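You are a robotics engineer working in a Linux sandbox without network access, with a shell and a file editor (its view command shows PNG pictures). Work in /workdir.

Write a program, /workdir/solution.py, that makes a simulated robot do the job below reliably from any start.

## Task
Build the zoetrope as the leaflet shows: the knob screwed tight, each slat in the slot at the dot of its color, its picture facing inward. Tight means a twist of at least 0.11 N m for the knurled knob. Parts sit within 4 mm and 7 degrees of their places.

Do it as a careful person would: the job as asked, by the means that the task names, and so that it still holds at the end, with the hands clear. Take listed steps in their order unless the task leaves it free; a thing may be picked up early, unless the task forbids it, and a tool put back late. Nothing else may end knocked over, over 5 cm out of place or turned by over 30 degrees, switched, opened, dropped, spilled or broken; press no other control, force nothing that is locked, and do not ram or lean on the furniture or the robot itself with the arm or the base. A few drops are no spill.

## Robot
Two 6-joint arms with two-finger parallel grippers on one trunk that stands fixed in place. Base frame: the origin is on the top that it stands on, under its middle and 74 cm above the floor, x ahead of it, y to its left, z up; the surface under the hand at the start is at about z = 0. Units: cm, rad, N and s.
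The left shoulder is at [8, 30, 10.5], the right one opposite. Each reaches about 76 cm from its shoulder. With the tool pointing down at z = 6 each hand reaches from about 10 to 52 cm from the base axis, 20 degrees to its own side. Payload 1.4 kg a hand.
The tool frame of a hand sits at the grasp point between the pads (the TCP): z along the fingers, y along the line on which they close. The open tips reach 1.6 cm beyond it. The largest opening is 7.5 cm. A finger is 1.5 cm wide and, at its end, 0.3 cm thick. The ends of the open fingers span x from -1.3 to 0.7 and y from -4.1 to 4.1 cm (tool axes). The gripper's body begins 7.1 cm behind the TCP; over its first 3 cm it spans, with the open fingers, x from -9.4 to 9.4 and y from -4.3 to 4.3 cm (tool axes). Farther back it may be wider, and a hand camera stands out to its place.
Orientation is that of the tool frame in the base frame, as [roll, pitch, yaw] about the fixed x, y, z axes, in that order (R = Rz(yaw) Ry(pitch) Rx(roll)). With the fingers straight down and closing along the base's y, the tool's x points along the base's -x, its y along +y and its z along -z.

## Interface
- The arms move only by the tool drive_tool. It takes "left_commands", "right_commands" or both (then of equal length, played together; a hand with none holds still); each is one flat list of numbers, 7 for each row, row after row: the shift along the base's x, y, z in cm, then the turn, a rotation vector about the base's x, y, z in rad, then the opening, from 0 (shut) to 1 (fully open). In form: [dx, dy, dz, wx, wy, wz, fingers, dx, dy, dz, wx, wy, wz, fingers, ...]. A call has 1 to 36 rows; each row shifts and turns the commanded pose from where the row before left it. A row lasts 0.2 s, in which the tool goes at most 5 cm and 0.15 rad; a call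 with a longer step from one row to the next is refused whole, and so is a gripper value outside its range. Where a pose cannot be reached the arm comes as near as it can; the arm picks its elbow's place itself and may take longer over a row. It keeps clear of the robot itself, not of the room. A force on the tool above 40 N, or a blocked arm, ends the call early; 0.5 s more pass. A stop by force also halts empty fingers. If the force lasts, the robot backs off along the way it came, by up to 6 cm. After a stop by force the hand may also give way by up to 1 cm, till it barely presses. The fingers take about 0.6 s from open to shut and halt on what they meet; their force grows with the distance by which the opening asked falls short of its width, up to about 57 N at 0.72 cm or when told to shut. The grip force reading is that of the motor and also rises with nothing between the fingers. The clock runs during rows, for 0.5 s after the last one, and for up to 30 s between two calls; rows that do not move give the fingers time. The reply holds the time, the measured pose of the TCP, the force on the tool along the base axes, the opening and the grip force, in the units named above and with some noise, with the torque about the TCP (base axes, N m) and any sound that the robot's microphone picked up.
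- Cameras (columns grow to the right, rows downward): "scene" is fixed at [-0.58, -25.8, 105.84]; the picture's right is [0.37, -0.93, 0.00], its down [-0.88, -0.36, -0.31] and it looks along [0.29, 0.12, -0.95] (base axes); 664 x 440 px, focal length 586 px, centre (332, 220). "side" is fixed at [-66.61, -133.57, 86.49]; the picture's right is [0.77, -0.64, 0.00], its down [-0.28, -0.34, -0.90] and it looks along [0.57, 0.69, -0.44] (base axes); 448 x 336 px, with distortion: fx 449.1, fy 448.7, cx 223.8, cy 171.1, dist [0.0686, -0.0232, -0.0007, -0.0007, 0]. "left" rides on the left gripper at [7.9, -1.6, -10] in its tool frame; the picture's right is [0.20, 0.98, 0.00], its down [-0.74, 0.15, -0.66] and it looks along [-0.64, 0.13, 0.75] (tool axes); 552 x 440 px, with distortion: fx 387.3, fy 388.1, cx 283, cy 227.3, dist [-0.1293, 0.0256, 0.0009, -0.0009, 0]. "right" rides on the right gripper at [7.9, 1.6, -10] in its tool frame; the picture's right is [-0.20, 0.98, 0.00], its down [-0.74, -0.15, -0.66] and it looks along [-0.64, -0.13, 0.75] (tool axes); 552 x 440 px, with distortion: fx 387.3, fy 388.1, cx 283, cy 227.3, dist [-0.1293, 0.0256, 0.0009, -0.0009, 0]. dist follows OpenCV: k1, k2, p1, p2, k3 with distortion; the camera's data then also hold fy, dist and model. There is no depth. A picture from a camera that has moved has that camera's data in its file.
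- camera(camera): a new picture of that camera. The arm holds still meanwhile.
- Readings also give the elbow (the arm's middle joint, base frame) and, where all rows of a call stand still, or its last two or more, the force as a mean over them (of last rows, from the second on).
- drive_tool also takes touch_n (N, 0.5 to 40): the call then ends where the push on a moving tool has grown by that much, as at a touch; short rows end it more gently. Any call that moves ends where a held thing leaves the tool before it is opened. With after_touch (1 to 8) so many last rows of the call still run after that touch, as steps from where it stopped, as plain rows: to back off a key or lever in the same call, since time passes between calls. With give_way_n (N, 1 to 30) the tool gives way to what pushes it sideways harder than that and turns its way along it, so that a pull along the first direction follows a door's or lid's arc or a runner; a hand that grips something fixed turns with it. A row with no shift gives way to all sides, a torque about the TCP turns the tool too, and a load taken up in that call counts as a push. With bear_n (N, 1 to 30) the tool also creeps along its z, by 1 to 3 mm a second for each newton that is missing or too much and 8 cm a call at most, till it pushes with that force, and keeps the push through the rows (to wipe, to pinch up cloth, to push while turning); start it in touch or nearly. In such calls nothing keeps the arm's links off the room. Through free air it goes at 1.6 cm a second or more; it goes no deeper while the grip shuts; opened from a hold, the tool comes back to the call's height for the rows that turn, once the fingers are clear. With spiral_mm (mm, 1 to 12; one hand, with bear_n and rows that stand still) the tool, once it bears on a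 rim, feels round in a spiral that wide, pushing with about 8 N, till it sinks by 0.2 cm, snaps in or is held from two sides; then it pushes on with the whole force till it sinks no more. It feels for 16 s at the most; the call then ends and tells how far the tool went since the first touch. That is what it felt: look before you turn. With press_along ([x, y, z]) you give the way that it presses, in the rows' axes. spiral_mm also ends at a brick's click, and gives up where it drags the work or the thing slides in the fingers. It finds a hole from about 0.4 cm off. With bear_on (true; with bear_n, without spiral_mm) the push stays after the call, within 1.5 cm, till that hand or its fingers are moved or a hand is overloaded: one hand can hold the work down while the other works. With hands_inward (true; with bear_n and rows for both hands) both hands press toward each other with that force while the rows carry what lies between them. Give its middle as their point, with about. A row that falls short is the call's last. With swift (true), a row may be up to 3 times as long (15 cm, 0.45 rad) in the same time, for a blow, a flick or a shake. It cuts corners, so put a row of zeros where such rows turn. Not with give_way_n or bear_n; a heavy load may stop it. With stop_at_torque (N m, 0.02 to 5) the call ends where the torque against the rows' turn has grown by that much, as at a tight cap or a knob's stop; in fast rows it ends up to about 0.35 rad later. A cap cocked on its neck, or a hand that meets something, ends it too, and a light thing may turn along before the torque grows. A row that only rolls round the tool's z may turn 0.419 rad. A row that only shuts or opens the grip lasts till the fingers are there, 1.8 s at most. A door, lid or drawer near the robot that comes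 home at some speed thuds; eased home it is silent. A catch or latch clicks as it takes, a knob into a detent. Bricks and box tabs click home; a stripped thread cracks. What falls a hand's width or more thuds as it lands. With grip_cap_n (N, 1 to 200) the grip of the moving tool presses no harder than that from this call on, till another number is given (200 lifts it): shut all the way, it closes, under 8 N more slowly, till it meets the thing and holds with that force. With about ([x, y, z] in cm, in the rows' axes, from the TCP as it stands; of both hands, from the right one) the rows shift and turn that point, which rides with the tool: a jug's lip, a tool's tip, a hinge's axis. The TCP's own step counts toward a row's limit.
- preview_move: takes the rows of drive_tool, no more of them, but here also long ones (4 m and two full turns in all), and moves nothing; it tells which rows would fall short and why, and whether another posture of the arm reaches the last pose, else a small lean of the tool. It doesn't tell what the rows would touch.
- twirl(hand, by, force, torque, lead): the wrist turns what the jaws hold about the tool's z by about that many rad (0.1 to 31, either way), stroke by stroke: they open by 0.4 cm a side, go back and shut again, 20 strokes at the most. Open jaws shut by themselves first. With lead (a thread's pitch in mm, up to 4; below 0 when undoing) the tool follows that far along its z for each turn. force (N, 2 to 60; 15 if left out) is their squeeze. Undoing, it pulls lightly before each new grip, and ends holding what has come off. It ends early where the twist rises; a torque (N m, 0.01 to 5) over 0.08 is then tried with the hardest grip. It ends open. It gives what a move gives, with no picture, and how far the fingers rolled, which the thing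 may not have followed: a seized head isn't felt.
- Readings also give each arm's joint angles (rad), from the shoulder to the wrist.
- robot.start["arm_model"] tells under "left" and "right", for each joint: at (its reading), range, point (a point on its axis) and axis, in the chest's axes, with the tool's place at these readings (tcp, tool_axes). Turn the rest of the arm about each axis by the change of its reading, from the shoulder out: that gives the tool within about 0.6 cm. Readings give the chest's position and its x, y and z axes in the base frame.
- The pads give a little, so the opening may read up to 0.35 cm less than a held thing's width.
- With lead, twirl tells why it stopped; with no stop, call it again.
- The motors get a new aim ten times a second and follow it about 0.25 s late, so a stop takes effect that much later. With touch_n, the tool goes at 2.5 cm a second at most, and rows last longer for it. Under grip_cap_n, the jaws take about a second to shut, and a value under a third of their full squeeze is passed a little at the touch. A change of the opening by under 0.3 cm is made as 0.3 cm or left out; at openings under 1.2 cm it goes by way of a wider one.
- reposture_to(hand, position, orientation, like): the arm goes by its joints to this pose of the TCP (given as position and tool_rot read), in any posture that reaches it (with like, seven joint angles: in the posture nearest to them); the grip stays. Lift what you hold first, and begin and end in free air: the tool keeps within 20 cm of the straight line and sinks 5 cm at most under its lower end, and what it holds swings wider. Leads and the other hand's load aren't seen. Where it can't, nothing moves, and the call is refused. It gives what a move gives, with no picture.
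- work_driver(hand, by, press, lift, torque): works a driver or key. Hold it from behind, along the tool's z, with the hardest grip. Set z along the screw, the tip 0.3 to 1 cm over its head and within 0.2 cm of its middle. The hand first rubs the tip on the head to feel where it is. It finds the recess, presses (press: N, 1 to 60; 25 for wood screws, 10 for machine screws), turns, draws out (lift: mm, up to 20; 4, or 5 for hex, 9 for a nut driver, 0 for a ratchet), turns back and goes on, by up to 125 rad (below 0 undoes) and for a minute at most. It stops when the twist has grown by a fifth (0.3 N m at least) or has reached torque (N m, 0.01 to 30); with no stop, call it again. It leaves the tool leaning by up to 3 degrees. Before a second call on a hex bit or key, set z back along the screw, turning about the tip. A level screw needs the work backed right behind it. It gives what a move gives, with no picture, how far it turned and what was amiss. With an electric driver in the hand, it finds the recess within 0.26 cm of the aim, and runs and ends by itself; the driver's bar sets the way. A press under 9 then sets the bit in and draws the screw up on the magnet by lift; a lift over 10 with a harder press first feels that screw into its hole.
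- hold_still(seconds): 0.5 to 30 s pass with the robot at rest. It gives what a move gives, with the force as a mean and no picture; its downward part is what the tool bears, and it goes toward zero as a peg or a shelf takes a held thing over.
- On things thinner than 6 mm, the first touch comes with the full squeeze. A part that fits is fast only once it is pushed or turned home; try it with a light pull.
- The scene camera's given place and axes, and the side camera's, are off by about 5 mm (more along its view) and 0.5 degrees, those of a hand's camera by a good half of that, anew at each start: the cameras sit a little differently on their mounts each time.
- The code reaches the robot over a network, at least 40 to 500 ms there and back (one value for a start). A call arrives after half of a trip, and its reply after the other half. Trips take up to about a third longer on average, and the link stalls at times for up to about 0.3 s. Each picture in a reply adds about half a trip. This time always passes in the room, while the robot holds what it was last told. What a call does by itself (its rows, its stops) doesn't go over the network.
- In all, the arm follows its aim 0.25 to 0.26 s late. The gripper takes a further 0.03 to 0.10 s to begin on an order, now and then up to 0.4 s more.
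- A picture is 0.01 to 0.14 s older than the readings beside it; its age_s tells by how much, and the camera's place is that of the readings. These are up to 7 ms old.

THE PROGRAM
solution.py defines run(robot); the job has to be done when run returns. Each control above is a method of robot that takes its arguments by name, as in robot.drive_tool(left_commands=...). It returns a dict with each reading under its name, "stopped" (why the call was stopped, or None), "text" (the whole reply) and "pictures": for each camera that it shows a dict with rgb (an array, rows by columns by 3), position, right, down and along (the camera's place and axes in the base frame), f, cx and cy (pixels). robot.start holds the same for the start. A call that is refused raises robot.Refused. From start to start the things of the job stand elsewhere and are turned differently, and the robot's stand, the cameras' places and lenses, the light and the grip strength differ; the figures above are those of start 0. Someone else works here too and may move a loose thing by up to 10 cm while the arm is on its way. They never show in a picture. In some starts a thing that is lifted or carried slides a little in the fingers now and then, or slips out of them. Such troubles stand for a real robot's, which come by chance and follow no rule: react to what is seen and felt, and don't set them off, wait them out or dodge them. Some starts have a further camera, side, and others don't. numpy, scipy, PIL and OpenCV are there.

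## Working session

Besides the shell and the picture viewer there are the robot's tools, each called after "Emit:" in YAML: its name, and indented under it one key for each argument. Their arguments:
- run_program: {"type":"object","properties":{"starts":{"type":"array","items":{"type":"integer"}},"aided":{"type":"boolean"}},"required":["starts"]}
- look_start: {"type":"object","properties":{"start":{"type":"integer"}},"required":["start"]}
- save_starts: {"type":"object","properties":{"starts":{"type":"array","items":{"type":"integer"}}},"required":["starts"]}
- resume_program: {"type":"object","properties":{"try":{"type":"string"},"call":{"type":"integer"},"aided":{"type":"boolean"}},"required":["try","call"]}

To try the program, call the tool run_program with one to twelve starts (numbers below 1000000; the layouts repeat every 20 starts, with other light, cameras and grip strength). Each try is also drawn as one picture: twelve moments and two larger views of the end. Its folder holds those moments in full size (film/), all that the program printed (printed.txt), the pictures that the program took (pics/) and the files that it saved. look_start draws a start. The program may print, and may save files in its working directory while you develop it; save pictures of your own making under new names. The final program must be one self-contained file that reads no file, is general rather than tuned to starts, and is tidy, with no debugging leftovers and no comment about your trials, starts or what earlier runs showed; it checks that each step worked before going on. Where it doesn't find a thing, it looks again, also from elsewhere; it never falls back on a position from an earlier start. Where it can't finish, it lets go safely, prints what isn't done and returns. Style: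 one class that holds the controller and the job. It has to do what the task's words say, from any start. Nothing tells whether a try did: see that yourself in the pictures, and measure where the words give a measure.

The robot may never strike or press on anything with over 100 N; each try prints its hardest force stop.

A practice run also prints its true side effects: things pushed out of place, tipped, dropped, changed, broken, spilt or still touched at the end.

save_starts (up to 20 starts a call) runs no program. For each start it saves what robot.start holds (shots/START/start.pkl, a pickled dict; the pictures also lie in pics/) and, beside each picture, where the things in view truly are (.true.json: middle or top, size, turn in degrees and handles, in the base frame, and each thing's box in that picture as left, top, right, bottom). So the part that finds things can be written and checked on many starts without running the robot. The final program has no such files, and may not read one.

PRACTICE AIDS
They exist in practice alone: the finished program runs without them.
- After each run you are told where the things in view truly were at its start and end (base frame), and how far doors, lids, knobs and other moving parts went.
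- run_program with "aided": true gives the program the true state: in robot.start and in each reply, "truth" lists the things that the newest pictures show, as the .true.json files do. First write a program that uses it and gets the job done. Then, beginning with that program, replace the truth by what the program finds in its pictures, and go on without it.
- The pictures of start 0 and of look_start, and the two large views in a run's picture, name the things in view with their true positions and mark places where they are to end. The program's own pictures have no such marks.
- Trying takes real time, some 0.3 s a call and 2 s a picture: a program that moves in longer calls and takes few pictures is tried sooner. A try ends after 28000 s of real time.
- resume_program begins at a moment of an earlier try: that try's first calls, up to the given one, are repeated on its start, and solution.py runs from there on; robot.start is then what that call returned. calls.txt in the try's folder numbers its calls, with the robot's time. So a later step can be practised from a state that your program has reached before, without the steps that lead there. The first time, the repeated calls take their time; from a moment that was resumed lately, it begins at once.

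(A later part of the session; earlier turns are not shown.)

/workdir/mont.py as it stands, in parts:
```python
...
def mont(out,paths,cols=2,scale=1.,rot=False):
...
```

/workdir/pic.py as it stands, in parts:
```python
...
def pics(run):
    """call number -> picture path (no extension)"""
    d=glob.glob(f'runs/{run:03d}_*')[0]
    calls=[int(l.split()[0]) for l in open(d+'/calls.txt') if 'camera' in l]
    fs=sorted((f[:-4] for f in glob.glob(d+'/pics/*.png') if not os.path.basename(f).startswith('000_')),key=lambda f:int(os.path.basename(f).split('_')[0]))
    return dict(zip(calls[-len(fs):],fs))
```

```bash
cd /workdir && ls -la && cat kin.py base.py lib.py pic.py mont.py
```

```text
total 84
drwxr-xr-x  7 agent agent 4096 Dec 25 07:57 .
drwxr-xr-x 22 root  root  4096 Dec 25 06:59 ..
-rw-r--r--  1 agent agent 3998 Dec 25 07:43 base.py
-rw-r--r--  1 agent agent 3258 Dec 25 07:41 geo.py
-rw-r--r--  1 agent agent 1707 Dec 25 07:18 kin.py
-rw-r--r--  1 agent agent 1162 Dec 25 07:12 lib.py
-rw-r--r--  1 agent agent 1503 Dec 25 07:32 model0.py
-rw-r--r--  1 agent agent  831 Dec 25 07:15 mont.py
-rw-r--r--  1 agent agent  403 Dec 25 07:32 pic.py
drwxr-xr-x  2 agent agent 4096 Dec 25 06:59 pics
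drwxr-xr-x  7 agent agent 4096 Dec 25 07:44 runs
drwxr-xr-x 22 agent agent 4096 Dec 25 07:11 shots
-rw-r--r--  1 agent agent 8716 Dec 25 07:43 solution.py
drwxr-xr-x  3 agent agent 4096 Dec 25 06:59 start0
-rw-r--r--  1 agent agent 4444 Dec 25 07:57 t_disc.py
drwxr-xr-x  2 agent agent 4096 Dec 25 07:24 v
-rw-r--r--  1 agent agent 4847 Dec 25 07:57 vis.py
import numpy as np
from scipy.spatial.transform import Rotation as Rot
DOWN=np.diag([-1.,1.,-1.]); D=np.radians
def rv(v): return Rot.from_rotvec(v).as_matrix()
def rz(a): return rv([0,0,a])
def ry(a): return rv([0,a,0])
def rx(a): return rv([a,0,0])
def lg(R): return Rot.from_matrix(R).as_rotvec()
def att(head,lean): return rz(D(head))@ry(-D(lean))@DOWN
class Kin:
    def __init__(s,start,h):
        m=start['arm_model'][h]; k=[i for i,a in enumerate(m['axis']) if np.linalg.norm(a)>.5]; s.k=k
        c=np.array(start['chest position'])
        s.q0=np.array(m['at'])[k]; s.lim=np.array(m['range'])[k]; s.pt=np.array(m['point'])[k]+c
        s.ax=np.array(m['axis'])[k]; s.ax/=np.linalg.norm(s.ax,axis=1,keepdims=True)
        s.p0=np.array(m['tcp'])+c; s.R0=Rot.from_matrix(np.array(m['tool_axes']).T).as_matrix()
    def fk(s,q):
        R=np.eye(3);t=np.zeros(3);A=[];P=[]
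        Rs=Rot.from_rotvec(s.ax*(q-s.q0)[:,None]).as_matrix()
        for a,p,Ri in zip(s.ax,s.pt,Rs):
            A.append(R@a);P.append(R@p+t); t=t+R@(p-Ri@p); R=R@Ri
        p=R@s.p0+t; A=np.array(A);P=np.array(P)
        return p,R@s.R0,np.vstack([np.cross(A,p-P).T,A.T]),P
    def ik(s,p,R,q=None):
        if q is None:
            q=s.q0.copy(); q[0]=s.q0[0]+s.ax[0][2]*np.arctan2(p[1]-s.pt[0][1],p[0]-s.pt[0][0])
        W=np.array([1,1,1,20,20,20.])
        for i in range(60):
            pp,RR,J,_=s.fk(q); e=np.r_[p-pp,lg(R@RR.T)]*W
            if np.linalg.norm(e)<.005: break
            J=J*W[:,None]; d=np.linalg.solve(J.T@J+.5*np.eye(6),J.T@e); q=q+d*min(1,.4/np.abs(d).max()); q[2]=max(q[2],.14)
        if np.linalg.norm(e)>.05: return q,-1.
        return q,min((q-s.lim[:,0]).min(),(s.lim[:,1]-q).min())
import cv2, pickle, time
np.set_printoptions(precision=2,suppress=True,linewidth=200)
class B:
    def __init__(s,robot):
        s.r=robot; s.st=robot.start; s.log=[]; s.H=('left','right')
        s.open={h:min(1,s.st[h+'_opening']/7.5) for h in s.H}
        s.cmd={h:s.pose(h) for h in s.H}
        s.K={h:Kin(MODEL0,h) for h in s.H}
        s.truth={}; s.tr(robot.start); s.quiet=False
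    def tr(s,r):
        t=r.get('truth')
        if t:
            if isinstance(t,dict): t=t.get('things',t)
            for x in t: s.truth[x['name']]=x
    def T(s,n): return np.array(s.truth[n]['centre'])
    def pose(s,h): return np.array(s.st[h+'_position'],float),Rot.from_euler('xyz',s.st[h+'_tool_rot']).as_matrix()
    def rec(s,tag,r):
        s.tr(r)
        if 't' in r: s.st=r
        s.log.append((tag,{k:v for k,v in r.items() if k!='pictures'},{c:{k:v for k,v in p.items() if k!='rgb'} for c,p in r.get('pictures',{}).items()}))
    def extra(s,r): return [l for l in r['text'].split('\n') if not l.startswith(('t:','left_','right_','chest','left joints allow','right joints allow','truth'))]
    def rel(s,h,d,w=(0,0,0),o=None,v=3.,wv=.12,hold=0,n=None,**kw):
        if o is not None: s.open[h]=o
        d=np.array(d,float);w=np.array(w,float)
        n=n or int(max(1,np.ceil(np.linalg.norm(d)/v),np.ceil(np.linalg.norm(w)/wv)))
        rows=[*(d/n),*(w/n),s.open[h]]*n+[0,0,0,0,0,0,s.open[h]]*hold
        r=s.r.drive_tool(**{h+'_commands':[float(x) for x in rows]},**kw); s.rec('go',r)
        p,R=s.cmd[h]; s.cmd[h]=(p+d,rv(w)@R); pm,Rm=s.pose(h)
        if not s.quiet: print(len(s.log),h[0],'t',r['t'],'p',pm,'e',pm-s.cmd[h][0],np.degrees(lg(Rm@s.cmd[h][1].T)).round(1),'F',r[h+'_wrist_force'],r[h+'_torque'],'o',r[h+'_opening'],r[h+'_gripper_force'],s.extra(r))
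        if r['stopped'] or 'out of reach' in r['text']: s.cmd[h]=(pm,Rm)
        return r
    def go(s,h,p,R=None,fix=0,**kw):
        p0,R0=s.cmd[h]; p=np.array(p,float); R=R0 if R is None else R
        if s.K and s.K[h].ik(p,R)[1]<0.01: print('UNREACHABLE',h,p,s.K[h].ik(p,R))
        r=s.rel(h,p-p0,lg(R@R0.T),**kw)
        for i in range(fix):
            pm,Rm=s.pose(h); r=s.rel(h,p-pm,lg(R@Rm.T))
        return r
    def cam(s,c):
        r=s.r.camera(camera=c); s.rec('cam',r); print(len(s.log),'pic',c); return r['pictures'][c]
    def call(s,n,**kw):
        r=getattr(s.r,n)(**kw); s.rec(n,r); h=kw.get('hand','right'); s.cmd[h]=s.pose(h); print(len(s.log),n,r['t'],s.pose(h)[0],r[h+'_wrist_force'],r[h+'_torque'],r[h+'_opening'],s.extra(r),r['stopped']); return r
    def show(s,*ns):
        for n in ns: t=s.truth[n]; print('   ',n,t['centre'],t['yaw'],t['tilt'],t['foot_top_z'])
    def save(s): pickle.dump(s.log,open('log.pkl','wb'))
    def ease(s,h,p,R):
        """tip the tool outward from the arm's base till the pose can be reached"""
        k=s.K[h]; a=np.arctan2(p[1]-k.pt[0][1],p[0]-k.pt[0][0]); ax=np.array([np.sin(a),-np.cos(a),0])
        for t in np.arange(0,50,1.5):
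            R2=rv(ax*D(t))@R
            if k.ik(p,R2)[1]>.035: return R2
        print('NO EASE',p); return R
    def path(s,h,wps,o=None,v=2.5,**kw):
        if o is not None: s.open[h]=o
        p,R=s.cmd[h]; pa,Ra=p,R; rows=[]
        for pb,Rb in wps:
            pb=np.array(pb,float); w=lg(Rb@Ra.T); n=int(max(1,np.ceil(np.linalg.norm(pb-pa)/v),np.ceil(np.linalg.norm(w)/.1)))
            for i in range(1,n+1):
                pi=pa+(pb-pa)*i/n; Ri=s.ease(h,pi,rv(w*i/n)@Ra); dw=lg(Ri@R.T); m=int(np.ceil(np.linalg.norm(dw)/.14+1e-9))
                rows+=[[*((pi-p)/m),*(dw/m),s.open[h]]]*m; p,R=pi,Ri
            pa,Ra=pb,Rb
        for i in range(0,len(rows),36):
            r=s.r.drive_tool(**{h+'_commands':[float(x) for row in rows[i:i+36] for x in row]},**kw); s.rec('path',r)
        s.cmd[h]=(p,R); pm,Rm=s.pose(h)
        print(len(s.log),h[0],'path t',r['t'],'p',pm,'e',pm-p,'o',r[h+'_opening'],s.extra(r))
        if r['stopped'] or 'out of reach' in r['text']: s.cmd[h]=(pm,Rm)
        return r
import numpy as np, cv2, json, pickle
from scipy.spatial.transform import Rotation as Rot
def load(path):
    c=json.load(open(path+'.json')); 
    for k in ('position','right','down','along'): c[k]=np.array(c[k],float)
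    c['rgb']=cv2.imread(path+'.png')[:,:,::-1].copy(); return c
def KD(c):
    K=np.array([[c['f'],0,c['cx']],[0,c.get('fy',c['f']),c['cy']],[0,0,1.]]); D=np.array(c.get('dist',[0]*5),float); return K,D
def axes(c):
    M=np.array([c['right'],c['down'],c['along']]).T
    u,_,v=np.linalg.svd(M); return u@v
def ray(c,px):
    K,D=KD(c); p=cv2.undistortPoints(np.array(px,float).reshape(-1,1,2),K,D).reshape(-1,2)
    d=np.c_[p,np.ones(len(p))]@axes(c).T; return d/np.linalg.norm(d,axis=1,keepdims=True)
def onz(c,px,z):
    d=ray(c,px); return c['position']+d*((z-c['position'][2])/d[:,2:3])
def proj(c,P):
    K,D=KD(c); Q=(np.array(P,float).reshape(-1,3)-c['position'])@axes(c)
    return cv2.projectPoints(Q,np.zeros(3),np.zeros(3),K,D)[0].reshape(-1,2)
def tri(cs,pxs):
    A=np.zeros((3,3));b=np.zeros(3)
    for c,p in zip(cs,pxs):
        d=ray(c,p)[0];M=np.eye(3)-np.outer(d,d);A+=M;b+=M@c['position']
    return np.linalg.solve(A,b)
import glob,os,re
def pics(run):
    """call number -> picture path (no extension)"""
    d=glob.glob(f'runs/{run:03d}_*')[0]
    calls=[int(l.split()[0]) for l in open(d+'/calls.txt') if 'camera' in l]
    fs=sorted((f[:-4] for f in glob.glob(d+'/pics/*.png') if not os.path.basename(f).startswith('000_')),key=lambda f:int(os.path.basename(f).split('_')[0]))
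    return dict(zip(calls[-len(fs):],fs))
import sys,cv2,numpy as np
def mont(out,paths,cols=2,scale=1.,rot=False):
    ims=[]
    for p in paths:
        im=cv2.imread(p) if isinstance(p,str) else p
        if rot: im=im[::-1,::-1].copy()
        im=cv2.resize(im,None,fx=scale,fy=scale,interpolation=cv2.INTER_CUBIC if scale>1 else cv2.INTER_AREA)
        if isinstance(p,str): cv2.putText(im,p.split('/')[-1][:-4],(4,16),0,.5,(0,255,255),1)
        ims.append(im)
    H=max(i.shape[0] for i in ims);W=max(i.shape[1] for i in ims)
    ims=[cv2.copyMakeBorder(i,0,H-i.shape[0],0,W-i.shape[1],0) for i in ims]
    while len(ims)%cols: ims.append(np.zeros_like(ims[0]))
    cv2.imwrite(out,np.vstack([np.hstack(ims[i:i+cols]) for i in range(0,len(ims),cols)]))
if __name__=='__main__':
    mont(sys.argv[1],sys.argv[5:],int(sys.argv[2]),float(sys.argv[3]),sys.argv[4]=='r')
```

```bash
cd /workdir && cat vis.py t_disc.py && cat solution.py | tail -80
```

```text
import cv2, numpy as np
from types import SimpleNamespace as NS
from scipy.spatial.transform import Rotation
def rot(v): return Rotation.from_rotvec(v).as_matrix()
def rotvec(R): return Rotation.from_matrix(R).as_rotvec()
def make_view(pic):
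    u,_,v=np.linalg.svd(np.array([pic['right'],pic['down'],pic['along']],float).T)
    return NS(rgb=np.asarray(pic['rgb'],np.float32),p=np.array(pic['position'],float),R=u@v,
              f=np.array([pic['f'],pic.get('fy',pic['f'])],float),c=np.array([pic['cx'],pic['cy']],float),dist=np.array(pic.get('dist',np.zeros(5)),float))
def project(view,pts):
    q=(np.asarray(pts,float)-view.p)@view.R
    z=np.maximum(q[...,2],.5); x,y=q[...,0]/z,q[...,1]/z
    k1,k2,p1,p2,k3=view.dist; r2=np.minimum(x*x+y*y,2.)
    g=1+r2*(k1+r2*(k2+r2*k3))
    return np.stack([x*g+2*p1*x*y+p2*(r2+2*x*x),y*g+p1*(r2+2*y*y)+2*p2*x*y],-1)*view.f+view.c
def rays(view,uv):
    K=np.array([[view.f[0],0,view.c[0]],[0,view.f[1],view.c[1]],[0,0,1]])
    q=cv2.undistortPoints(np.array(uv,float).reshape(-1,1,2),K,view.dist).reshape(-1,2)
    d=np.c_[q,np.ones(len(q))]@view.R.T
    return d/np.linalg.norm(d,axis=1,keepdims=True)
def sample(img,uv):
    uv=np.asarray(uv,np.float32); shape=uv.shape[:-1]
    m=uv.reshape(-1,shape[-1],2) if len(shape)>1 else uv.reshape(1,-1,2)
    out=cv2.remap(img,m[...,0],m[...,1],cv2.INTER_LINEAR,borderMode=cv2.BORDER_REPLICATE)
    return out.reshape(shape+img.shape[2:])
def inside(view,uv,margin=2):
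    h,w=view.rgb.shape[:2]
    return (uv[...,0]>=margin)&(uv[...,0]<=w-1-margin)&(uv[...,1]>=margin)&(uv[...,1]<=h-1-margin)
def ring(centre,r,n):
    a=(np.arange(n)+.5)*2*np.pi/n; e=np.c_[np.cos(a),np.sin(a),0*a]
    return np.asarray(centre)+r*e,e
def blocked(eye,pts,boxes,cyls):
    """which of the points are hidden from the eye by boxes (centre, axes, half sizes) or upright cylinders (radius, z0, z1)"""
    hid=np.zeros(len(pts),bool); d=pts-eye; end=1-.12/np.linalg.norm(d,axis=1)
    for c,A,h in boxes:
        o=(eye-c)@A; q=d@A; q=np.where(np.abs(q)<1e-9,1e-9,q)
        t0,t1=(-h-o)/q,(h-o)/q
        a=np.minimum(t0,t1).max(1); b=np.maximum(t0,t1).min(1)
        hid|=(a<b)&(a<end)&(b>0)
    for r,z0,z1 in cyls:
        A=(d[:,:2]**2).sum(1)+1e-12; B=d[:,:2]@eye[:2]; disc=B*B-A*(eye[:2]@eye[:2]-r*r); s=np.sqrt(np.maximum(disc,0))
        t0,t1=(z0-eye[2])/d[:,2],(z1-eye[2])/d[:,2]
        a=np.maximum((-B-s)/A,np.minimum(t0,t1)); b=np.minimum((-B+s)/A,np.maximum(t0,t1))
        hid|=(disc>0)&(a<b)&(a<end)
    return hid
def edge_search(view,uv,nrm,polar,reach,floor=6.):
    """offset along nrm of the step in colour that best matches polar (zero: any step), and its strength"""
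    s=np.arange(-reach-1.5,reach+1.51,.5)
    prof=sample(view.rgb,uv[:,None]+nrm[:,None]*s[None,:,None])
    g=(prof[:,4:]-prof[:,:-4]+prof[:,3:-1]-prof[:,1:-3])/1.5; s=s[2:-2]
    resp=np.where(np.any(polar!=0,1)[:,None],np.einsum('nsc,nc->ns',g,polar),np.linalg.norm(g,axis=2))
    peak=(resp[:,1:-1]>=resp[:,:-2])&(resp[:,1:-1]>resp[:,2:])&(resp[:,1:-1]>floor)
    sc=np.where(peak,np.sqrt(np.maximum(resp[:,1:-1],0))*np.exp(-.5*(s[1:-1]/reach)**2),0)
    k=sc.argmax(1)+1; i=np.arange(len(uv)); a,b,c=resp[i,k-1],resp[i,k],resp[i,k+1]
    off=s[k]+.25*(a-c)/np.minimum(a-2*b+c,-1e-6)
    ok=sc.max(1)>0
    return np.where(ok,off,0),np.where(ok,b,0)
def fit_edges(view,place,edges,x0,sigma,reaches,start=None):
    """place(x, P) puts model points into the view's frame; edges(x) gives (points, points just outside, polarity, weight)"""
    x=np.array(x0 if start is None else start,float); W=np.diag(1/np.array(sigma,float)**2) if np.ndim(sigma)==1 else np.linalg.inv(sigma)
    for reach in reaches:
        P,T,O,polar,wt=edges(x)
        uv=project(view,place(x,P)); t=project(view,place(x,P+.02*T))-uv; o=project(view,place(x,P+.02*O))-uv
        n=np.c_[t[:,1],-t[:,0]]; n/=np.linalg.norm(n,axis=1,keepdims=True)+1e-12; n*=np.sign((n*o).sum(1))[:,None]
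        keep=inside(view,uv,3); P,uv,n,polar,wt=P[keep],uv[keep],n[keep],polar[keep],wt[keep]
        if len(P)<4: return NS(x=x,share=0.,count=0,cov=np.linalg.inv(W),rms=9.,uv=uv,res=np.zeros(len(uv)),good=np.zeros(len(uv),bool),n=n,P=P)
        off,st=edge_search(view,uv,n,polar,reach); goal=uv+n*off[:,None]; w0=wt*np.minimum(st/25,1)
        J=np.stack([((project(view,place(x+1e-4*e,P))-uv)*n).sum(1)/1e-4 for e in np.eye(len(x))],1)
        dx=np.zeros(len(x))
        for scale in np.geomspace(reach*.6,max(.7,reach*.2),6):
            res=off-J@dx; w=w0/(1+(res/scale)**2)**2
            H=J.T@(J*w[:,None])+W; dx=np.linalg.solve(H,J.T@(w*off)+W@(x0-x))
        x=x+dx; res=off-J@dx
    good=(np.abs(res)<1.2)&(st>0)
    return NS(x=x,share=good.mean(),count=int(good.sum()),cov=np.linalg.inv(H),rms=float(np.sqrt(np.mean(res[good]**2))) if good.any() else 9.,uv=goal-n*res[:,None],res=res,good=good,n=n,P=P)
from vis import *
from lib import load
from pic import pics
import pickle,glob,sys
np.set_printoptions(precision=3,suppress=True,linewidth=200)
ORDER=['red','orange','yellow','green','teal','blue','purple','pink','brown','white']
COL=np.array([[170,35,35],[215,105,35],[205,175,45],[60,135,55],[45,160,150],[35,70,170],[100,45,135],[210,115,145],[100,65,45],[200,195,190.]])
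DIM=dict(rd=4.9,rho=.8,r0=6.85,L=1.66,W=.48,h=1.3,l=1.34,w=.24,hub=2.45,rh=1.7,R=8.,zs=.15)
def edges(dim,eye,kinds):
    E=[]; boxes=[]; Z=np.array([0,0,1.]); dark=np.ones(3)/3**.5
    def add(P,T,O,pol,k): 
        if k in kinds: E.append((P,np.broadcast_to(T,P.shape),np.broadcast_to(O,P.shape),np.broadcast_to(pol,P.shape),np.full(len(P),1.)))
    for k in range(10):
        a=-k*np.pi/5; e=np.array([np.cos(a),np.sin(a),0]); t=np.cross(Z,e); c=dim['r0']*e
        P,O=ring(dim['rd']*e,dim['rho'],20); pol=55-COL[k]; add(P,np.cross(Z,O),O,pol/np.linalg.norm(pol),'dot')
        boxes.append((c+Z*dim['h']/2,np.c_[e,t,Z],np.array([dim['W']-.03,dim['L']-.03,dim['h']/2-.03])))
        for sg in(1,-1):
            u=np.linspace(-.8,.8,7)[:,None]; add(c+sg*dim['W']*e+u*dim['L']*t+Z*dim['h'],t,sg*e,0.,'sock')
            u=np.linspace(-.5,.5,3)[:,None]; add(c+sg*dim['L']*t+u*dim['W']*e+Z*dim['h'],e,sg*t,0.,'sock')
            if (eye-c)@e*sg<.5:
                u=np.linspace(-.6,.6,5)[:,None]; add(c+sg*dim['w']*e+u*dim['l']*t+Z*(dim['h']-dim['zs']),t,sg*e,dark,'slot')
            if (eye-c)@t*sg<0: add(c+sg*dim['l']*t+np.array([[-.05],[.05]])*e+Z*(dim['h']-dim['zs']),e,sg*t,dark,'slot')
    P,O=ring([0,0,dim['hub']],dim['rh'],30); add(P,np.cross(Z,O),O,0.,'hub')
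    P,O=ring([0,0,0],dim['R'],90); m=((eye-P)*O).sum(1)<0; add(P[m],np.cross(Z,O[m]),O[m],dark,'rim')
    return [np.concatenate(x) for x in zip(*E)],boxes
def load_all():
    out=[]
    for run,off,calls in((3,0,(3,5,49,51,53,56)),(4,0,(55,58,61,63,86,88,117,119)),(5,116,(4,6,9,11,13,15,17,20)),(6,136,(13,15,17,33))):
        log=pickle.load(open(glob.glob(f'runs/{run:03d}*')[0]+'/log.pkl','rb')); P=pics(run)
        for c in calls:
            t=[x for x in log[c-1][1]['truth'] if x['name']=='slotted disc'][0]
            out.append((run,c,make_view(load(P[c+off])),np.array(t['centre'])+[0,0,-.95],rot([0,0,np.radians(t['yaw']+90)])))
    return out
if __name__=='__main__':
  V=load_all(); S=[]
  for run,c,v,p0,R0 in V:
    place=lambda x,P:P@(rot(x[3:6])@R0).T+p0+x[:3]
    def ed(x,kinds):
        eye=(v.p-p0-x[:3])@(rot(x[3:6])@R0); (P,T,O,pol,w),boxes=edges(DIM,eye,kinds)
        m=~blocked(eye,P+[0,0,.17],boxes,[(1.65,0,2.3)]); return P[m],T[m],O[m],pol[m],w[m]
    sig=[2,2,2,.2,.2,.2]
    r=fit_edges(v,place,lambda x:ed(x,['dot']),np.zeros(6),sig,(20,14,8,4,2))
    r2=fit_edges(v,place,lambda x:ed(x,['dot','sock','rim','hub']),np.zeros(6),sig,(3,2,2),start=r.x)
    print(run,c,r.x[:3],np.degrees(r.x[3:]).round(1),r.count,round(r.rms,2),'|',r2.x[:3],np.degrees(r2.x[3:]).round(1),r2.count,round(r2.share,2),round(r2.rms,2))
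    if r.count>60: S.append((v,p0,R0,r2.x))
  from scipy.optimize import least_squares
  keys=[k for k in DIM if k not in('R',)]; kinds=['dot','sock','rim','hub','slot']
  for it in range(4):
    obs=[]
    for v,p0,R0,x in S:
        R=rot(x[3:])@R0; p=p0+x[:3]; eye=(v.p-p)@R; (P,T,O,pol,w),boxes=edges(DIM,eye,kinds)
        uv=project(v,P@R.T+p); t=project(v,(P+.02*T)@R.T+p)-uv; o=project(v,(P+.02*O)@R.T+p)-uv
        n=np.c_[t[:,1],-t[:,0]]; n/=np.linalg.norm(n,axis=1,keepdims=True); n*=np.sign((n*o).sum(1))[:,None]
        off,st=edge_search(v,uv,n,pol,2.5); m=~blocked(eye,P+[0,0,.17],boxes,[(1.65,0,2.3)])&inside(v,uv,3)&(st>10)
        dP=np.stack([(edges({**DIM,k:DIM[k]+1e-4},eye,kinds)[0][0]-P)[m]/1e-4 if len(edges({**DIM,k:DIM[k]+1e-4},eye,kinds)[0][0])==len(P) else 0*P[m] for k in keys],-1)
        obs.append((P[m],dP,(uv+n*off[:,None])[m],n[m]))
    def res(z):
        d=z[:len(keys)]; out=[]
        for i,((v,p0,R0,_),(P,dP,g,n)) in enumerate(zip(S,obs)):
            x=z[len(keys)+6*i:][:6]; out.append(((project(v,(P+dP@d)@(rot(x[3:])@R0).T+p0+x[:3])-g)*n).sum(1))
        return np.concatenate(out)
    z=least_squares(res,np.r_[np.zeros(len(keys)),np.concatenate([s[3] for s in S])],loss='cauchy',f_scale=.5,max_nfev=15).x
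    for k,d in zip(keys,z): DIM[k]+=d
    S=[(v,p0,R0,z[len(keys)+6*i:][:6]) for i,(v,p0,R0,_) in enumerate(S)]
    print({k:round(float(x),3) for k,x in DIM.items()},np.median(np.abs(res(z))))
            for x in t: s.truth[x['name']]=x
    def T(s,n): return np.array(s.truth[n]['centre'])
    def pose(s,h): return np.array(s.st[h+'_position'],float),Rot.from_euler('xyz',s.st[h+'_tool_rot']).as_matrix()
    def rec(s,tag,r):
        s.tr(r)
        if 't' in r: s.st=r
        s.log.append((tag,{k:v for k,v in r.items() if k!='pictures'},{c:{k:v for k,v in p.items() if k!='rgb'} for c,p in r.get('pictures',{}).items()}))
    def extra(s,r): return [l for l in r['text'].split('\n') if not l.startswith(('t:','left_','right_','chest','left joints allow','right joints allow','truth'))]
    def rel(s,h,d,w=(0,0,0),o=None,v=3.,wv=.12,hold=0,n=None,**kw):
        if o is not None: s.open[h]=o
        d=np.array(d,float);w=np.array(w,float)
        n=n or int(max(1,np.ceil(np.linalg.norm(d)/v),np.ceil(np.linalg.norm(w)/wv)))
        rows=[*(d/n),*(w/n),s.open[h]]*n+[0,0,0,0,0,0,s.open[h]]*hold
        r=s.r.drive_tool(**{h+'_commands':[float(x) for x in rows]},**kw); s.rec('go',r)
        p,R=s.cmd[h]; s.cmd[h]=(p+d,rv(w)@R); pm,Rm=s.pose(h)
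        if not s.quiet: print(len(s.log),h[0],'t',r['t'],'p',pm,'e',pm-s.cmd[h][0],np.degrees(lg(Rm@s.cmd[h][1].T)).round(1),'F',r[h+'_wrist_force'],r[h+'_torque'],'o',r[h+'_opening'],r[h+'_gripper_force'],s.extra(r))
        if r['stopped'] or 'out of reach' in r['text']: s.cmd[h]=(pm,Rm)
        return r
    def go(s,h,p,R=None,fix=0,**kw):
        p0,R0=s.cmd[h]; p=np.array(p,float); R=R0 if R is None else R
        if s.K and s.K[h].ik(p,R)[1]<0.01: print('UNREACHABLE',h,p,s.K[h].ik(p,R))
        r=s.rel(h,p-p0,lg(R@R0.T),**kw)
        for i in range(fix):
            pm,Rm=s.pose(h); r=s.rel(h,p-pm,lg(R@Rm.T))
        return r
    def cam(s,c):
        r=s.r.camera(camera=c); s.rec('cam',r); print(len(s.log),'pic',c); return r['pictures'][c]
    def call(s,n,**kw):
        r=getattr(s.r,n)(**kw); s.rec(n,r); h=kw.get('hand','right'); s.cmd[h]=s.pose(h); print(len(s.log),n,r['t'],s.pose(h)[0],r[h+'_wrist_force'],r[h+'_torque'],r[h+'_opening'],s.extra(r),r['stopped']); return r
    def show(s,*ns):
        for n in ns: t=s.truth[n]; print('   ',n,t['centre'],t['yaw'],t['tilt'],t['foot_top_z'])
    def save(s): pickle.dump(s.log,open('log.pkl','wb'))
    def ease(s,h,p,R):
        """tip the tool outward from the arm's base till the pose can be reached"""
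        k=s.K[h]; a=np.arctan2(p[1]-k.pt[0][1],p[0]-k.pt[0][0]); ax=np.array([np.sin(a),-np.cos(a),0])
        for t in np.arange(0,50,1.5):
            R2=rv(ax*D(t))@R
            if k.ik(p,R2)[1]>.035: return R2
        print('NO EASE',p); return R
    def path(s,h,wps,o=None,v=2.5,**kw):
        if o is not None: s.open[h]=o
        p,R=s.cmd[h]; pa,Ra=p,R; rows=[]
        for pb,Rb in wps:
            pb=np.array(pb,float); w=lg(Rb@Ra.T); n=int(max(1,np.ceil(np.linalg.norm(pb-pa)/v),np.ceil(np.linalg.norm(w)/.1)))
            for i in range(1,n+1):
                pi=pa+(pb-pa)*i/n; Ri=s.ease(h,pi,rv(w*i/n)@Ra); dw=lg(Ri@R.T); m=int(np.ceil(np.linalg.norm(dw)/.14+1e-9))
                rows+=[[*((pi-p)/m),*(dw/m),s.open[h]]]*m; p,R=pi,Ri
            pa,Ra=pb,Rb
        for i in range(0,len(rows),36):
            r=s.r.drive_tool(**{h+'_commands':[float(x) for row in rows[i:i+36] for x in row]},**kw); s.rec('path',r)
        s.cmd[h]=(p,R); pm,Rm=s.pose(h)
        print(len(s.log),h[0],'path t',r['t'],'p',pm,'e',pm-p,'o',r[h+'_opening'],s.extra(r))
        if r['stopped'] or 'out of reach' in r['text']: s.cmd[h]=(pm,Rm)
        return r
ORDER=['red','orange','yellow','green','teal','blue','purple','pink','brown','white']
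def run(robot):
    b=B(robot); R='right'; L='left'; F='zoetrope foot'; Dn='slotted disc'; LEAN=18
    b.path(R,[([24,-10,17],att(30,10)),([28,-32,17],att(10,15))])
    b.cam('scene')
    def az(c): return (b.truth[Dn]['yaw']+90-36*ORDER.index(c)+180)%360-180
    def pick(c):
        n=c+' slat'; t=b.T(n); A=att(-90,LEAN); p=b.pose(L)[0]
        b.path(L,[([p[0],p[1],19],b.cmd[L][1]),([t[0],t[1],19],A),([t[0],t[1],13],A)],o=.35); b.cam(L)
        b.go(L,[t[0],t[1]+.4,9.4],A,fix=1); b.cam(L)
        b.rel(L,[0,0,0],o=0,hold=3); b.cam(L); b.show(n)
        b.rel(L,[0,0,2.2],v=.5); b.cam(L); b.show(n)
    def over(c):
        n=c+' slat'; p=b.pose(L)[0]; a=az(c); f=b.T(Dn); A=att(a-90,LEAN); e=np.array([np.cos(D(a)),np.sin(D(a)),0]); tg=np.array([-e[1],e[0],0])
        s=np.array([f[0],f[1],0])+6.85*e; print('az',a)
        b.path(L,[([p[0],p[1],21],att(-90,LEAN)),(s+[0,0,21]+3*e,A),(s+[0,0,17]+.4*tg,A)]); b.cam(L); b.show(n,Dn)
        for i in range(2):
            d=s+[0,0,7.3+5]-b.T(n); b.rel(L,d); b.cam(L); b.show(n,Dn)
        return e,tg
    pick('white'); e,tg=over('white'); n='white slat'
    for dr,dt in ((0,0),(.2,0),(-.2,0),(0,.25),(0,-.25),(.4,0),(-.4,0)):
        p0=b.cmd[L][0].copy()
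        b.rel(L,e*dr+tg*dt); b.cam(L); print('TRY',dr,dt); b.show(n)
        b.rel(L,[0,0,-2.2],v=.2,touch_n=4); b.cam(L); b.show(n,Dn)
        b.go(L,[*b.cmd[L][0][:2],p0[2]],v=.5); b.go(L,p0)
    b.save()
```

View /workdir/start0/pics/000_scene.png

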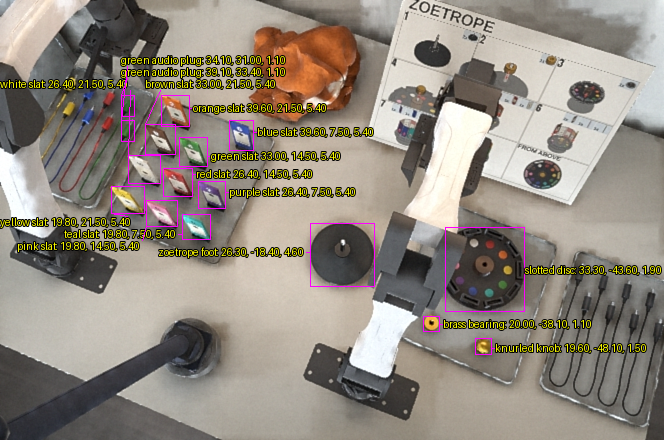

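```bash
cd /workdir && ls runs/*/ && cat runs/006*/printed.txt | head -120 && python3 -c "
from pic import pics
from mont import mont
P=pics(6); print(P)
ks=sorted(P)
mont('v/a.png',[P[k]+'.png' for k in ks[1:10]],3,1,True)
"
```

```text
runs/002_start0/:
calls.txt
film
film.png
log.pkl
pics
printed.txt
solution.py

runs/003_start0/:
calls.txt
film
film.png
log.pkl
pics
printed.txt
solution.py

runs/004_start0/:
calls.txt
film
film.png
log.pkl
pics
printed.txt
solution.py

runs/005_start0/:
calls.txt
film
film.png
log.pkl
pics
printed.txt
solution.py

runs/006_start0/:
calls.txt
film
film.png
log.pkl
pics
printed.txt
solution.py
1 r path t 325.8 p [ 28.   -31.87  17.11] e [0.   0.13 0.11] o 5.26 []
2 pic scene
3 l path t 330.5 p [26.43 21.51 13.08] e [0.03 0.01 0.08] o 2.63 []
4 pic left
5 l t 331.6 p [26.51 21.84  9.53] e [ 0.11 -0.06  0.13] [ 0.  -0.   0.3] F [-0.2, 0.0, 1.2] [0.0, 0.02, 0.02] o 2.63 0.1 []
6 l t 332.4 p [26.38 21.85  9.36] e [ 0.09 -0.11  0.09] [0.1 0.1 0.2] F [0.5, 0.0, 0.6] [0.0, 0.03, 0.0] o 2.63 0.1 []
7 pic left
8 l t 334.0 p [26.28 21.88  9.36] e [-0.01 -0.08  0.09] [ 0.2  0.3 -0.2] F [0.4, 0.1, 0.5] [0.03, -0.01, -0.01] o 0.31 57.0 []
9 pic left
    white slat [26.1, 21.5, 5.4] -90.0 0 [0.4, 10.4]
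10 l t 335.7 p [26.34 21.86 11.4 ] e [ 0.05 -0.1  -0.07] [ 0.1  0.2 -0.4] F [0.7, 0.0, -0.6] [0.0, -0.01, -0.04] o 0.31 56.7 []
11 pic left
    white slat [26.2, 21.5, 7.4] -91.0 0 [2.4, 12.4]
az 11.0
12 l path t 340.4 p [31.1  -7.47 16.98] e [ 0.05 -0.17 -0.02] o 0.31 []
13 pic left
    white slat [30.8, -7.6, 13.0] -80.0 1 [7.9, 18.0]
    slotted disc [24.4, -9.0, 6.4] -115.0 0 [4.9, 7.9]
14 l t 341.4 p [31.29 -7.56 16.22] e [-0.08 -0.17 -0.08] [ 0.1  0.2 -0.3] F [1.9, -3.4, 1.4] [-0.02, -0.02, 0.01] o 0.31 56.8 []
15 pic left
    white slat [30.9, -7.8, 12.1] -80.0 2 [7.1, 17.1]
    slotted disc [24.4, -9.0, 6.4] -115.0 0 [4.9, 7.9]
16 l t 342.2 p [31.56 -7.41 16.56] e [-0.04 -0.12  0.06] [ 0.   0.  -0.1] F [-1.5, 1.2, -0.7] [-0.03, 0.03, -0.04] o 0.31 56.8 []
17 pic left
    white slat [31.1, -7.7, 12.5] -80.0 1 [7.5, 17.5]
    slotted disc [24.4, -9.0, 6.4] -115.0 0 [4.9, 7.9]
18 l t 343.1 p [31.56 -7.41 16.56] e [-0.04 -0.12  0.06] [ 0.   0.  -0.1] F [-1.1, 0.7, -0.4] [-0.01, 0.03, 0.04] o 0.31 56.8 []
19 pic left
TRY 0 0
    white slat [31.1, -7.7, 12.5] -80.0 1 [7.5, 17.5]
20 l t 344.3 p [31.55 -7.4  16.51] e [-0.05 -0.11  2.21] [ 0.   0.  -0.1] F [-0.6, 1.8, -0.6] [0.02, 0.01, 0.01] o 0.31 57.4 ["stopped in row 3 (left hand): the force on the tool changed by as much as was asked; the commanded pose now lies on the row's line, as far along as the tool got"]
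21 pic left
    white slat [31.2, -7.7, 12.5] -80.0 1 [7.4, 17.5]
    slotted disc [24.4, -9.0, 6.4] -115.0 0 [4.9, 7.9]
22 l t 345.2 p [31.56 -7.4  16.52] e [0.01 0.   0.02] [0. 0. 0.] F [-1.4, 1.6, -0.5] [0.03, -0.02, 0.04] o 0.31 56.8 []
23 l t 346.0 p [31.63 -7.28 16.44] e [ 0.03  0.01 -0.06] [ 0.2  0.1 -0. ] F [1.1, -1.4, 1.2] [0.02, 0.0, 0.01] o 0.31 57.2 []
24 l t 346.7 p [31.9  -7.27 16.54] e [ 0.11 -0.02  0.04] [ 0.1  0.  -0. ] F [-2.0, 3.7, -1.9] [0.01, 0.02, 0.05] o 0.31 57.3 []
25 pic left
TRY 0.2 0
    white slat [31.5, -7.5, 12.5] -80.0 1 [7.5, 17.6]
26 l t 347.9 p [31.87 -7.22 16.4 ] e [0.08 0.03 2.1 ] [ 0.1  0.  -0. ] F [0.1, 0.1, -1.4] [-0.02, 0.01, 0.0] o 0.31 57.5 ["stopped in row 2 (left hand): the force on the tool changed by as much as was asked; the commanded pose now lies on the row's line, as far along as the tool got"]
27 pic left
    white slat [31.5, -7.5, 12.3] -80.0 1 [7.3, 17.4]
    slotted disc [24.4, -9.0, 6.4] -115.0 0 [4.9, 7.9]
28 l t 348.8 p [31.84 -7.25 16.55] e [-0.03 -0.03  0.05] [-0.1 -0.1  0. ] F [-1.2, 0.9, -0.3] [0.01, -0.01, 0.01] o 0.31 56.5 []
29 l t 349.6 p [31.62 -7.35 16.48] e [ 0.02 -0.06 -0.02] [ 0.1  0.  -0.2] F [0.5, -0.6, 0.2] [0.01, 0.0, -0.02] o 0.31 56.9 []
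30 l t 350.4 p [31.39 -7.29 16.39] e [-0.01  0.03 -0.11] [ 0.   0.1 -0.3] F [0.9, -2.2, 0.5] [0.02, 0.03, -0.01] o 0.31 57.6 []
31 pic left
TRY -0.2 0
    white slat [31.1, -7.4, 12.3] -80.0 2 [7.3, 17.3]
32 l t 352.3 p [31.36 -7.25 15.78] e [-0.04  0.07  1.48] [-0.1 -0.1 -0.2] F [-1.2, 0.8, -0.5] [0.02, 0.01, 0.01] o 0.31 56.5 ["stopped in row 6 (left hand): the force on the tool changed by as much as was asked; the commanded pose now lies on the row's line, as far along as the tool got"]
33 pic left
    white slat [31.0, -7.5, 11.8] -80.0 1 [6.7, 16.8]
    slotted disc [24.4, -9.0, 6.4] -115.0 0 [4.8, 8.0]
34 l t 353.4 p [31.37 -7.32 16.52] e [ 0.01 -0.07  0.02] [0. 0. 0.] F [-1.1, 1.0, -2.1] [0.02, 0.01, -0.03] o 0.31 56.7 []
35 l t 354.1 p [31.59 -7.39 16.5 ] e [-0.01 -0.1   0.  ] [-0.1  0.   0.1] F [-1.6, 1.6, -1.4] [-0.02, -0.02, -0.02] o 0.31 56.9 []
36 l t 354.9 p [31.48 -7.22 16.4 ] e [-0.07 -0.18 -0.1 ] [0.1 0.1 0.2] F [1.1, -1.1, 0.9] [0.01, -0.01, 0.05] o 0.31 57.3 []
37 pic left
TRY 0 0.25
    white slat [31.0, -7.5, 12.3] -80.0 2 [7.3, 17.4]
38 l t 356.9 p [31.45 -7.11 15.78] e [-0.1  -0.07  1.48] [-0.   0.1  0.2] F [-0.6, 2.3, -0.4] [0.0, 0.0, -0.02] o 0.31 56.8 ["stopped in row 6 (left hand): the force on the tool changed by as much as was asked; the commanded pose now lies on the row's line, as far along as the tool got"]
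39 pic left
    white slat [31.0, -7.4, 11.7] -80.0 1 [6.7, 16.8]
    slotted disc [24.4, -9.0, 6.4] -115.0 0 [4.8, 8.0]
40 l t 357.9 p [31.52 -7.14 16.53] e [ 0.07 -0.03  0.03] [0. 0. 0.] F [-2.1, 3.5, -2.2] [-0.03, 0.01, 0.01] o 0.31 57.1 []
41 l t 358.7 p [31.63 -7.33 16.58] e [ 0.03 -0.04  0.08] [-0.   0.  -0.1] F [-2.1, 3.0, -2.3] [-0.02, -0.01, 0.03] o 0.31 56.7 []
42 l t 359.5 p [31.67 -7.59 16.61] e [ 0.03 -0.06  0.11] [-0.   0.  -0.2] F [-1.2, 1.9, -0.7] [0.01, 0.0, 0.0] o 0.31 57.2 []
43 pic left
TRY 0 -0.25
    white slat [31.4, -7.8, 12.6] -80.0 1 [7.5, 17.6]
44 l t 360.7 p [31.7  -7.59 16.43] e [ 0.06 -0.06  2.13] [-0.   0.1 -0.1] F [-0.8, 2.4, -1.1] [0.0, 0.0, -0.03] o 0.31 57.2 ["stopped in row 3 (left hand): the force on the tool changed by as much as was asked; the commanded pose now lies on the row's line, as far along as the tool got"]
45 pic left
    white slat [31.4, -7.8, 12.4] -80.0 1 [7.3, 17.4]
    slotted disc [24.4, -9.0, 6.4] -115.0 0 [4.9, 7.9]
46 l t 361.6 p [31.77 -7.59 16.48] e [ 0.07  0.   -0.02] [ 0.  -0.1  0. ] F [-1.8, 1.9, -1.6] [-0.04, 0.0, 0.0] o 0.31 57.3 []
47 l t 362.4 p [31.69 -7.33 16.32] e [ 0.09 -0.04 -0.18] [0.1 0.1 0.1] F [-1.8, 2.0, -1.5] [-0.01, -0.02, 0.03] o 0.31 57.0 []
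48 l t 363.2 p [31.96 -7.21 16.49] e [-0.03 -0.   -0.01] [ 0.  -0.1  0.1] F [-2.0, 1.2, -0.9] [-0.02, 0.03, 0.02] o 0.31 57.1 []
49 pic left
TRY 0.4 0
    white slat [31.6, -7.5, 12.5] -80.0 1 [7.4, 17.5]
50 l t 364.4 p [31.92 -7.2  16.3 ] e [-0.07  0.01  2.  ] [ 0.1 -0.1  0. ] F [0.5, 0.6, -0.2] [0.02, 0.0, 0.0] o 0.31 56.8 ["stopped in row 3 (left hand): the force on the tool changed by as much as was asked; the commanded pose now lies on the row's line, as far along as the tool got"]
51 pic left
    white slat [31.6, -7.5, 12.2] -80.0 1 [7.2, 17.3]
    slotted disc [24.4, -9.0, 6.4] -115.0 0 [4.9, 7.9]
52 l t 365.3 p [32.  -7.2 16.6] e [0.08 0.   0.1 ] [ 0.  -0.1  0. ] F [-1.0, 0.8, -0.9] [0.02, 0.01, 0.01] o 0.31 57.6 []
53 l t 366.1 p [31.76 -7.27 16.51] e [0.16 0.02 0.01] [ 0.1  0.  -0.1] F [2.2, -0.9, 1.0] [-0.01, -0.01, -0.02] o 0.31 57.2 []
54 l t 366.9 p [31.39 -7.4  16.45] e [ 0.19 -0.04 -0.05] [ 0.   0.1 -0.1] F [0.9, -0.4, -1.2] [-0.03, -0.01, 0.04] o 0.31 57.2 []
55 pic left
TRY -0.4 0
    white slat [31.1, -7.6, 12.3] -80.0 2 [7.3, 17.4]
56 l t 368.7 p [31.3  -7.34 15.71] e [0.1  0.02 1.41] [ 0.   0.1 -0.2] F [1.3, -0.6, 1.8] [0.01, 0.0, -0.02] o 0.31 56.6 ["stopped in row 6 (left hand): the force on the tool changed by as much as was asked; the commanded pose now lies on the row's line, as far along as the tool got"]
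57 pic left
    white slat [31.0, -7.5, 11.6] -80.0 1 [6.6, 16.7]
    slotted disc [24.4, -9.0, 6.4] -115.0 1 [4.7, 8.2]
58 l t 369.7 p [31.38 -7.42 16.54] e [ 0.08 -0.08  0.04] [-0.1 -0.1  0. ] F [-0.8, 1.5, -0.7] [-0.03, -0.03, 0.0] o 0.31 57.1 []
59 l t 370.5 p [31.66 -7.41 16.58] e [ 0.06 -0.12  0.08] [-0.1 -0.1  0.3] F [-1.6, 2.2, -1.6] [-0.01, 0.01, 0.04] o 0.31 57.4 []
{136: 'runs/006_start0/pics/158_right', 138: 'runs/006_start0/pics/161_scene', 140: 'runs/006_start0/pics/163_left', 143: 'runs/006_start0/pics/166_left', 145: 'runs/006_start0/pics/168_left', 147: 'runs/006_start0/pics/170_left', 149: 'runs/006_start0/pics/172_left', 151: 'runs/006_start0/pics/174_left', 153: 'runs/006_start0/pics/176_left', 155: 'runs/006_start0/pics/179_left', 157: 'runs/006_start0/pics/181_left', 161: 'runs/006_start0/pics/185_left', 163: 'runs/006_start0/pics/187_left', 167: 'runs/006_start0/pics/191_left', 169: 'runs/006_start0/pics/193_left', 173: 'runs/006_start0/pics/197_left', 175: 'runs/006_start0/pics/199_left', 179: 'runs/006_start0/pics/203_left', 181: 'runs/006_start0/pics/205_left', 185: 'runs/006_start0/pics/210_left', 187: 'runs/006_start0/pics/212_left', 191: 'runs/006_start0/pics/216_left', 193: 'runs/006_start0/pics/218_left'}
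```

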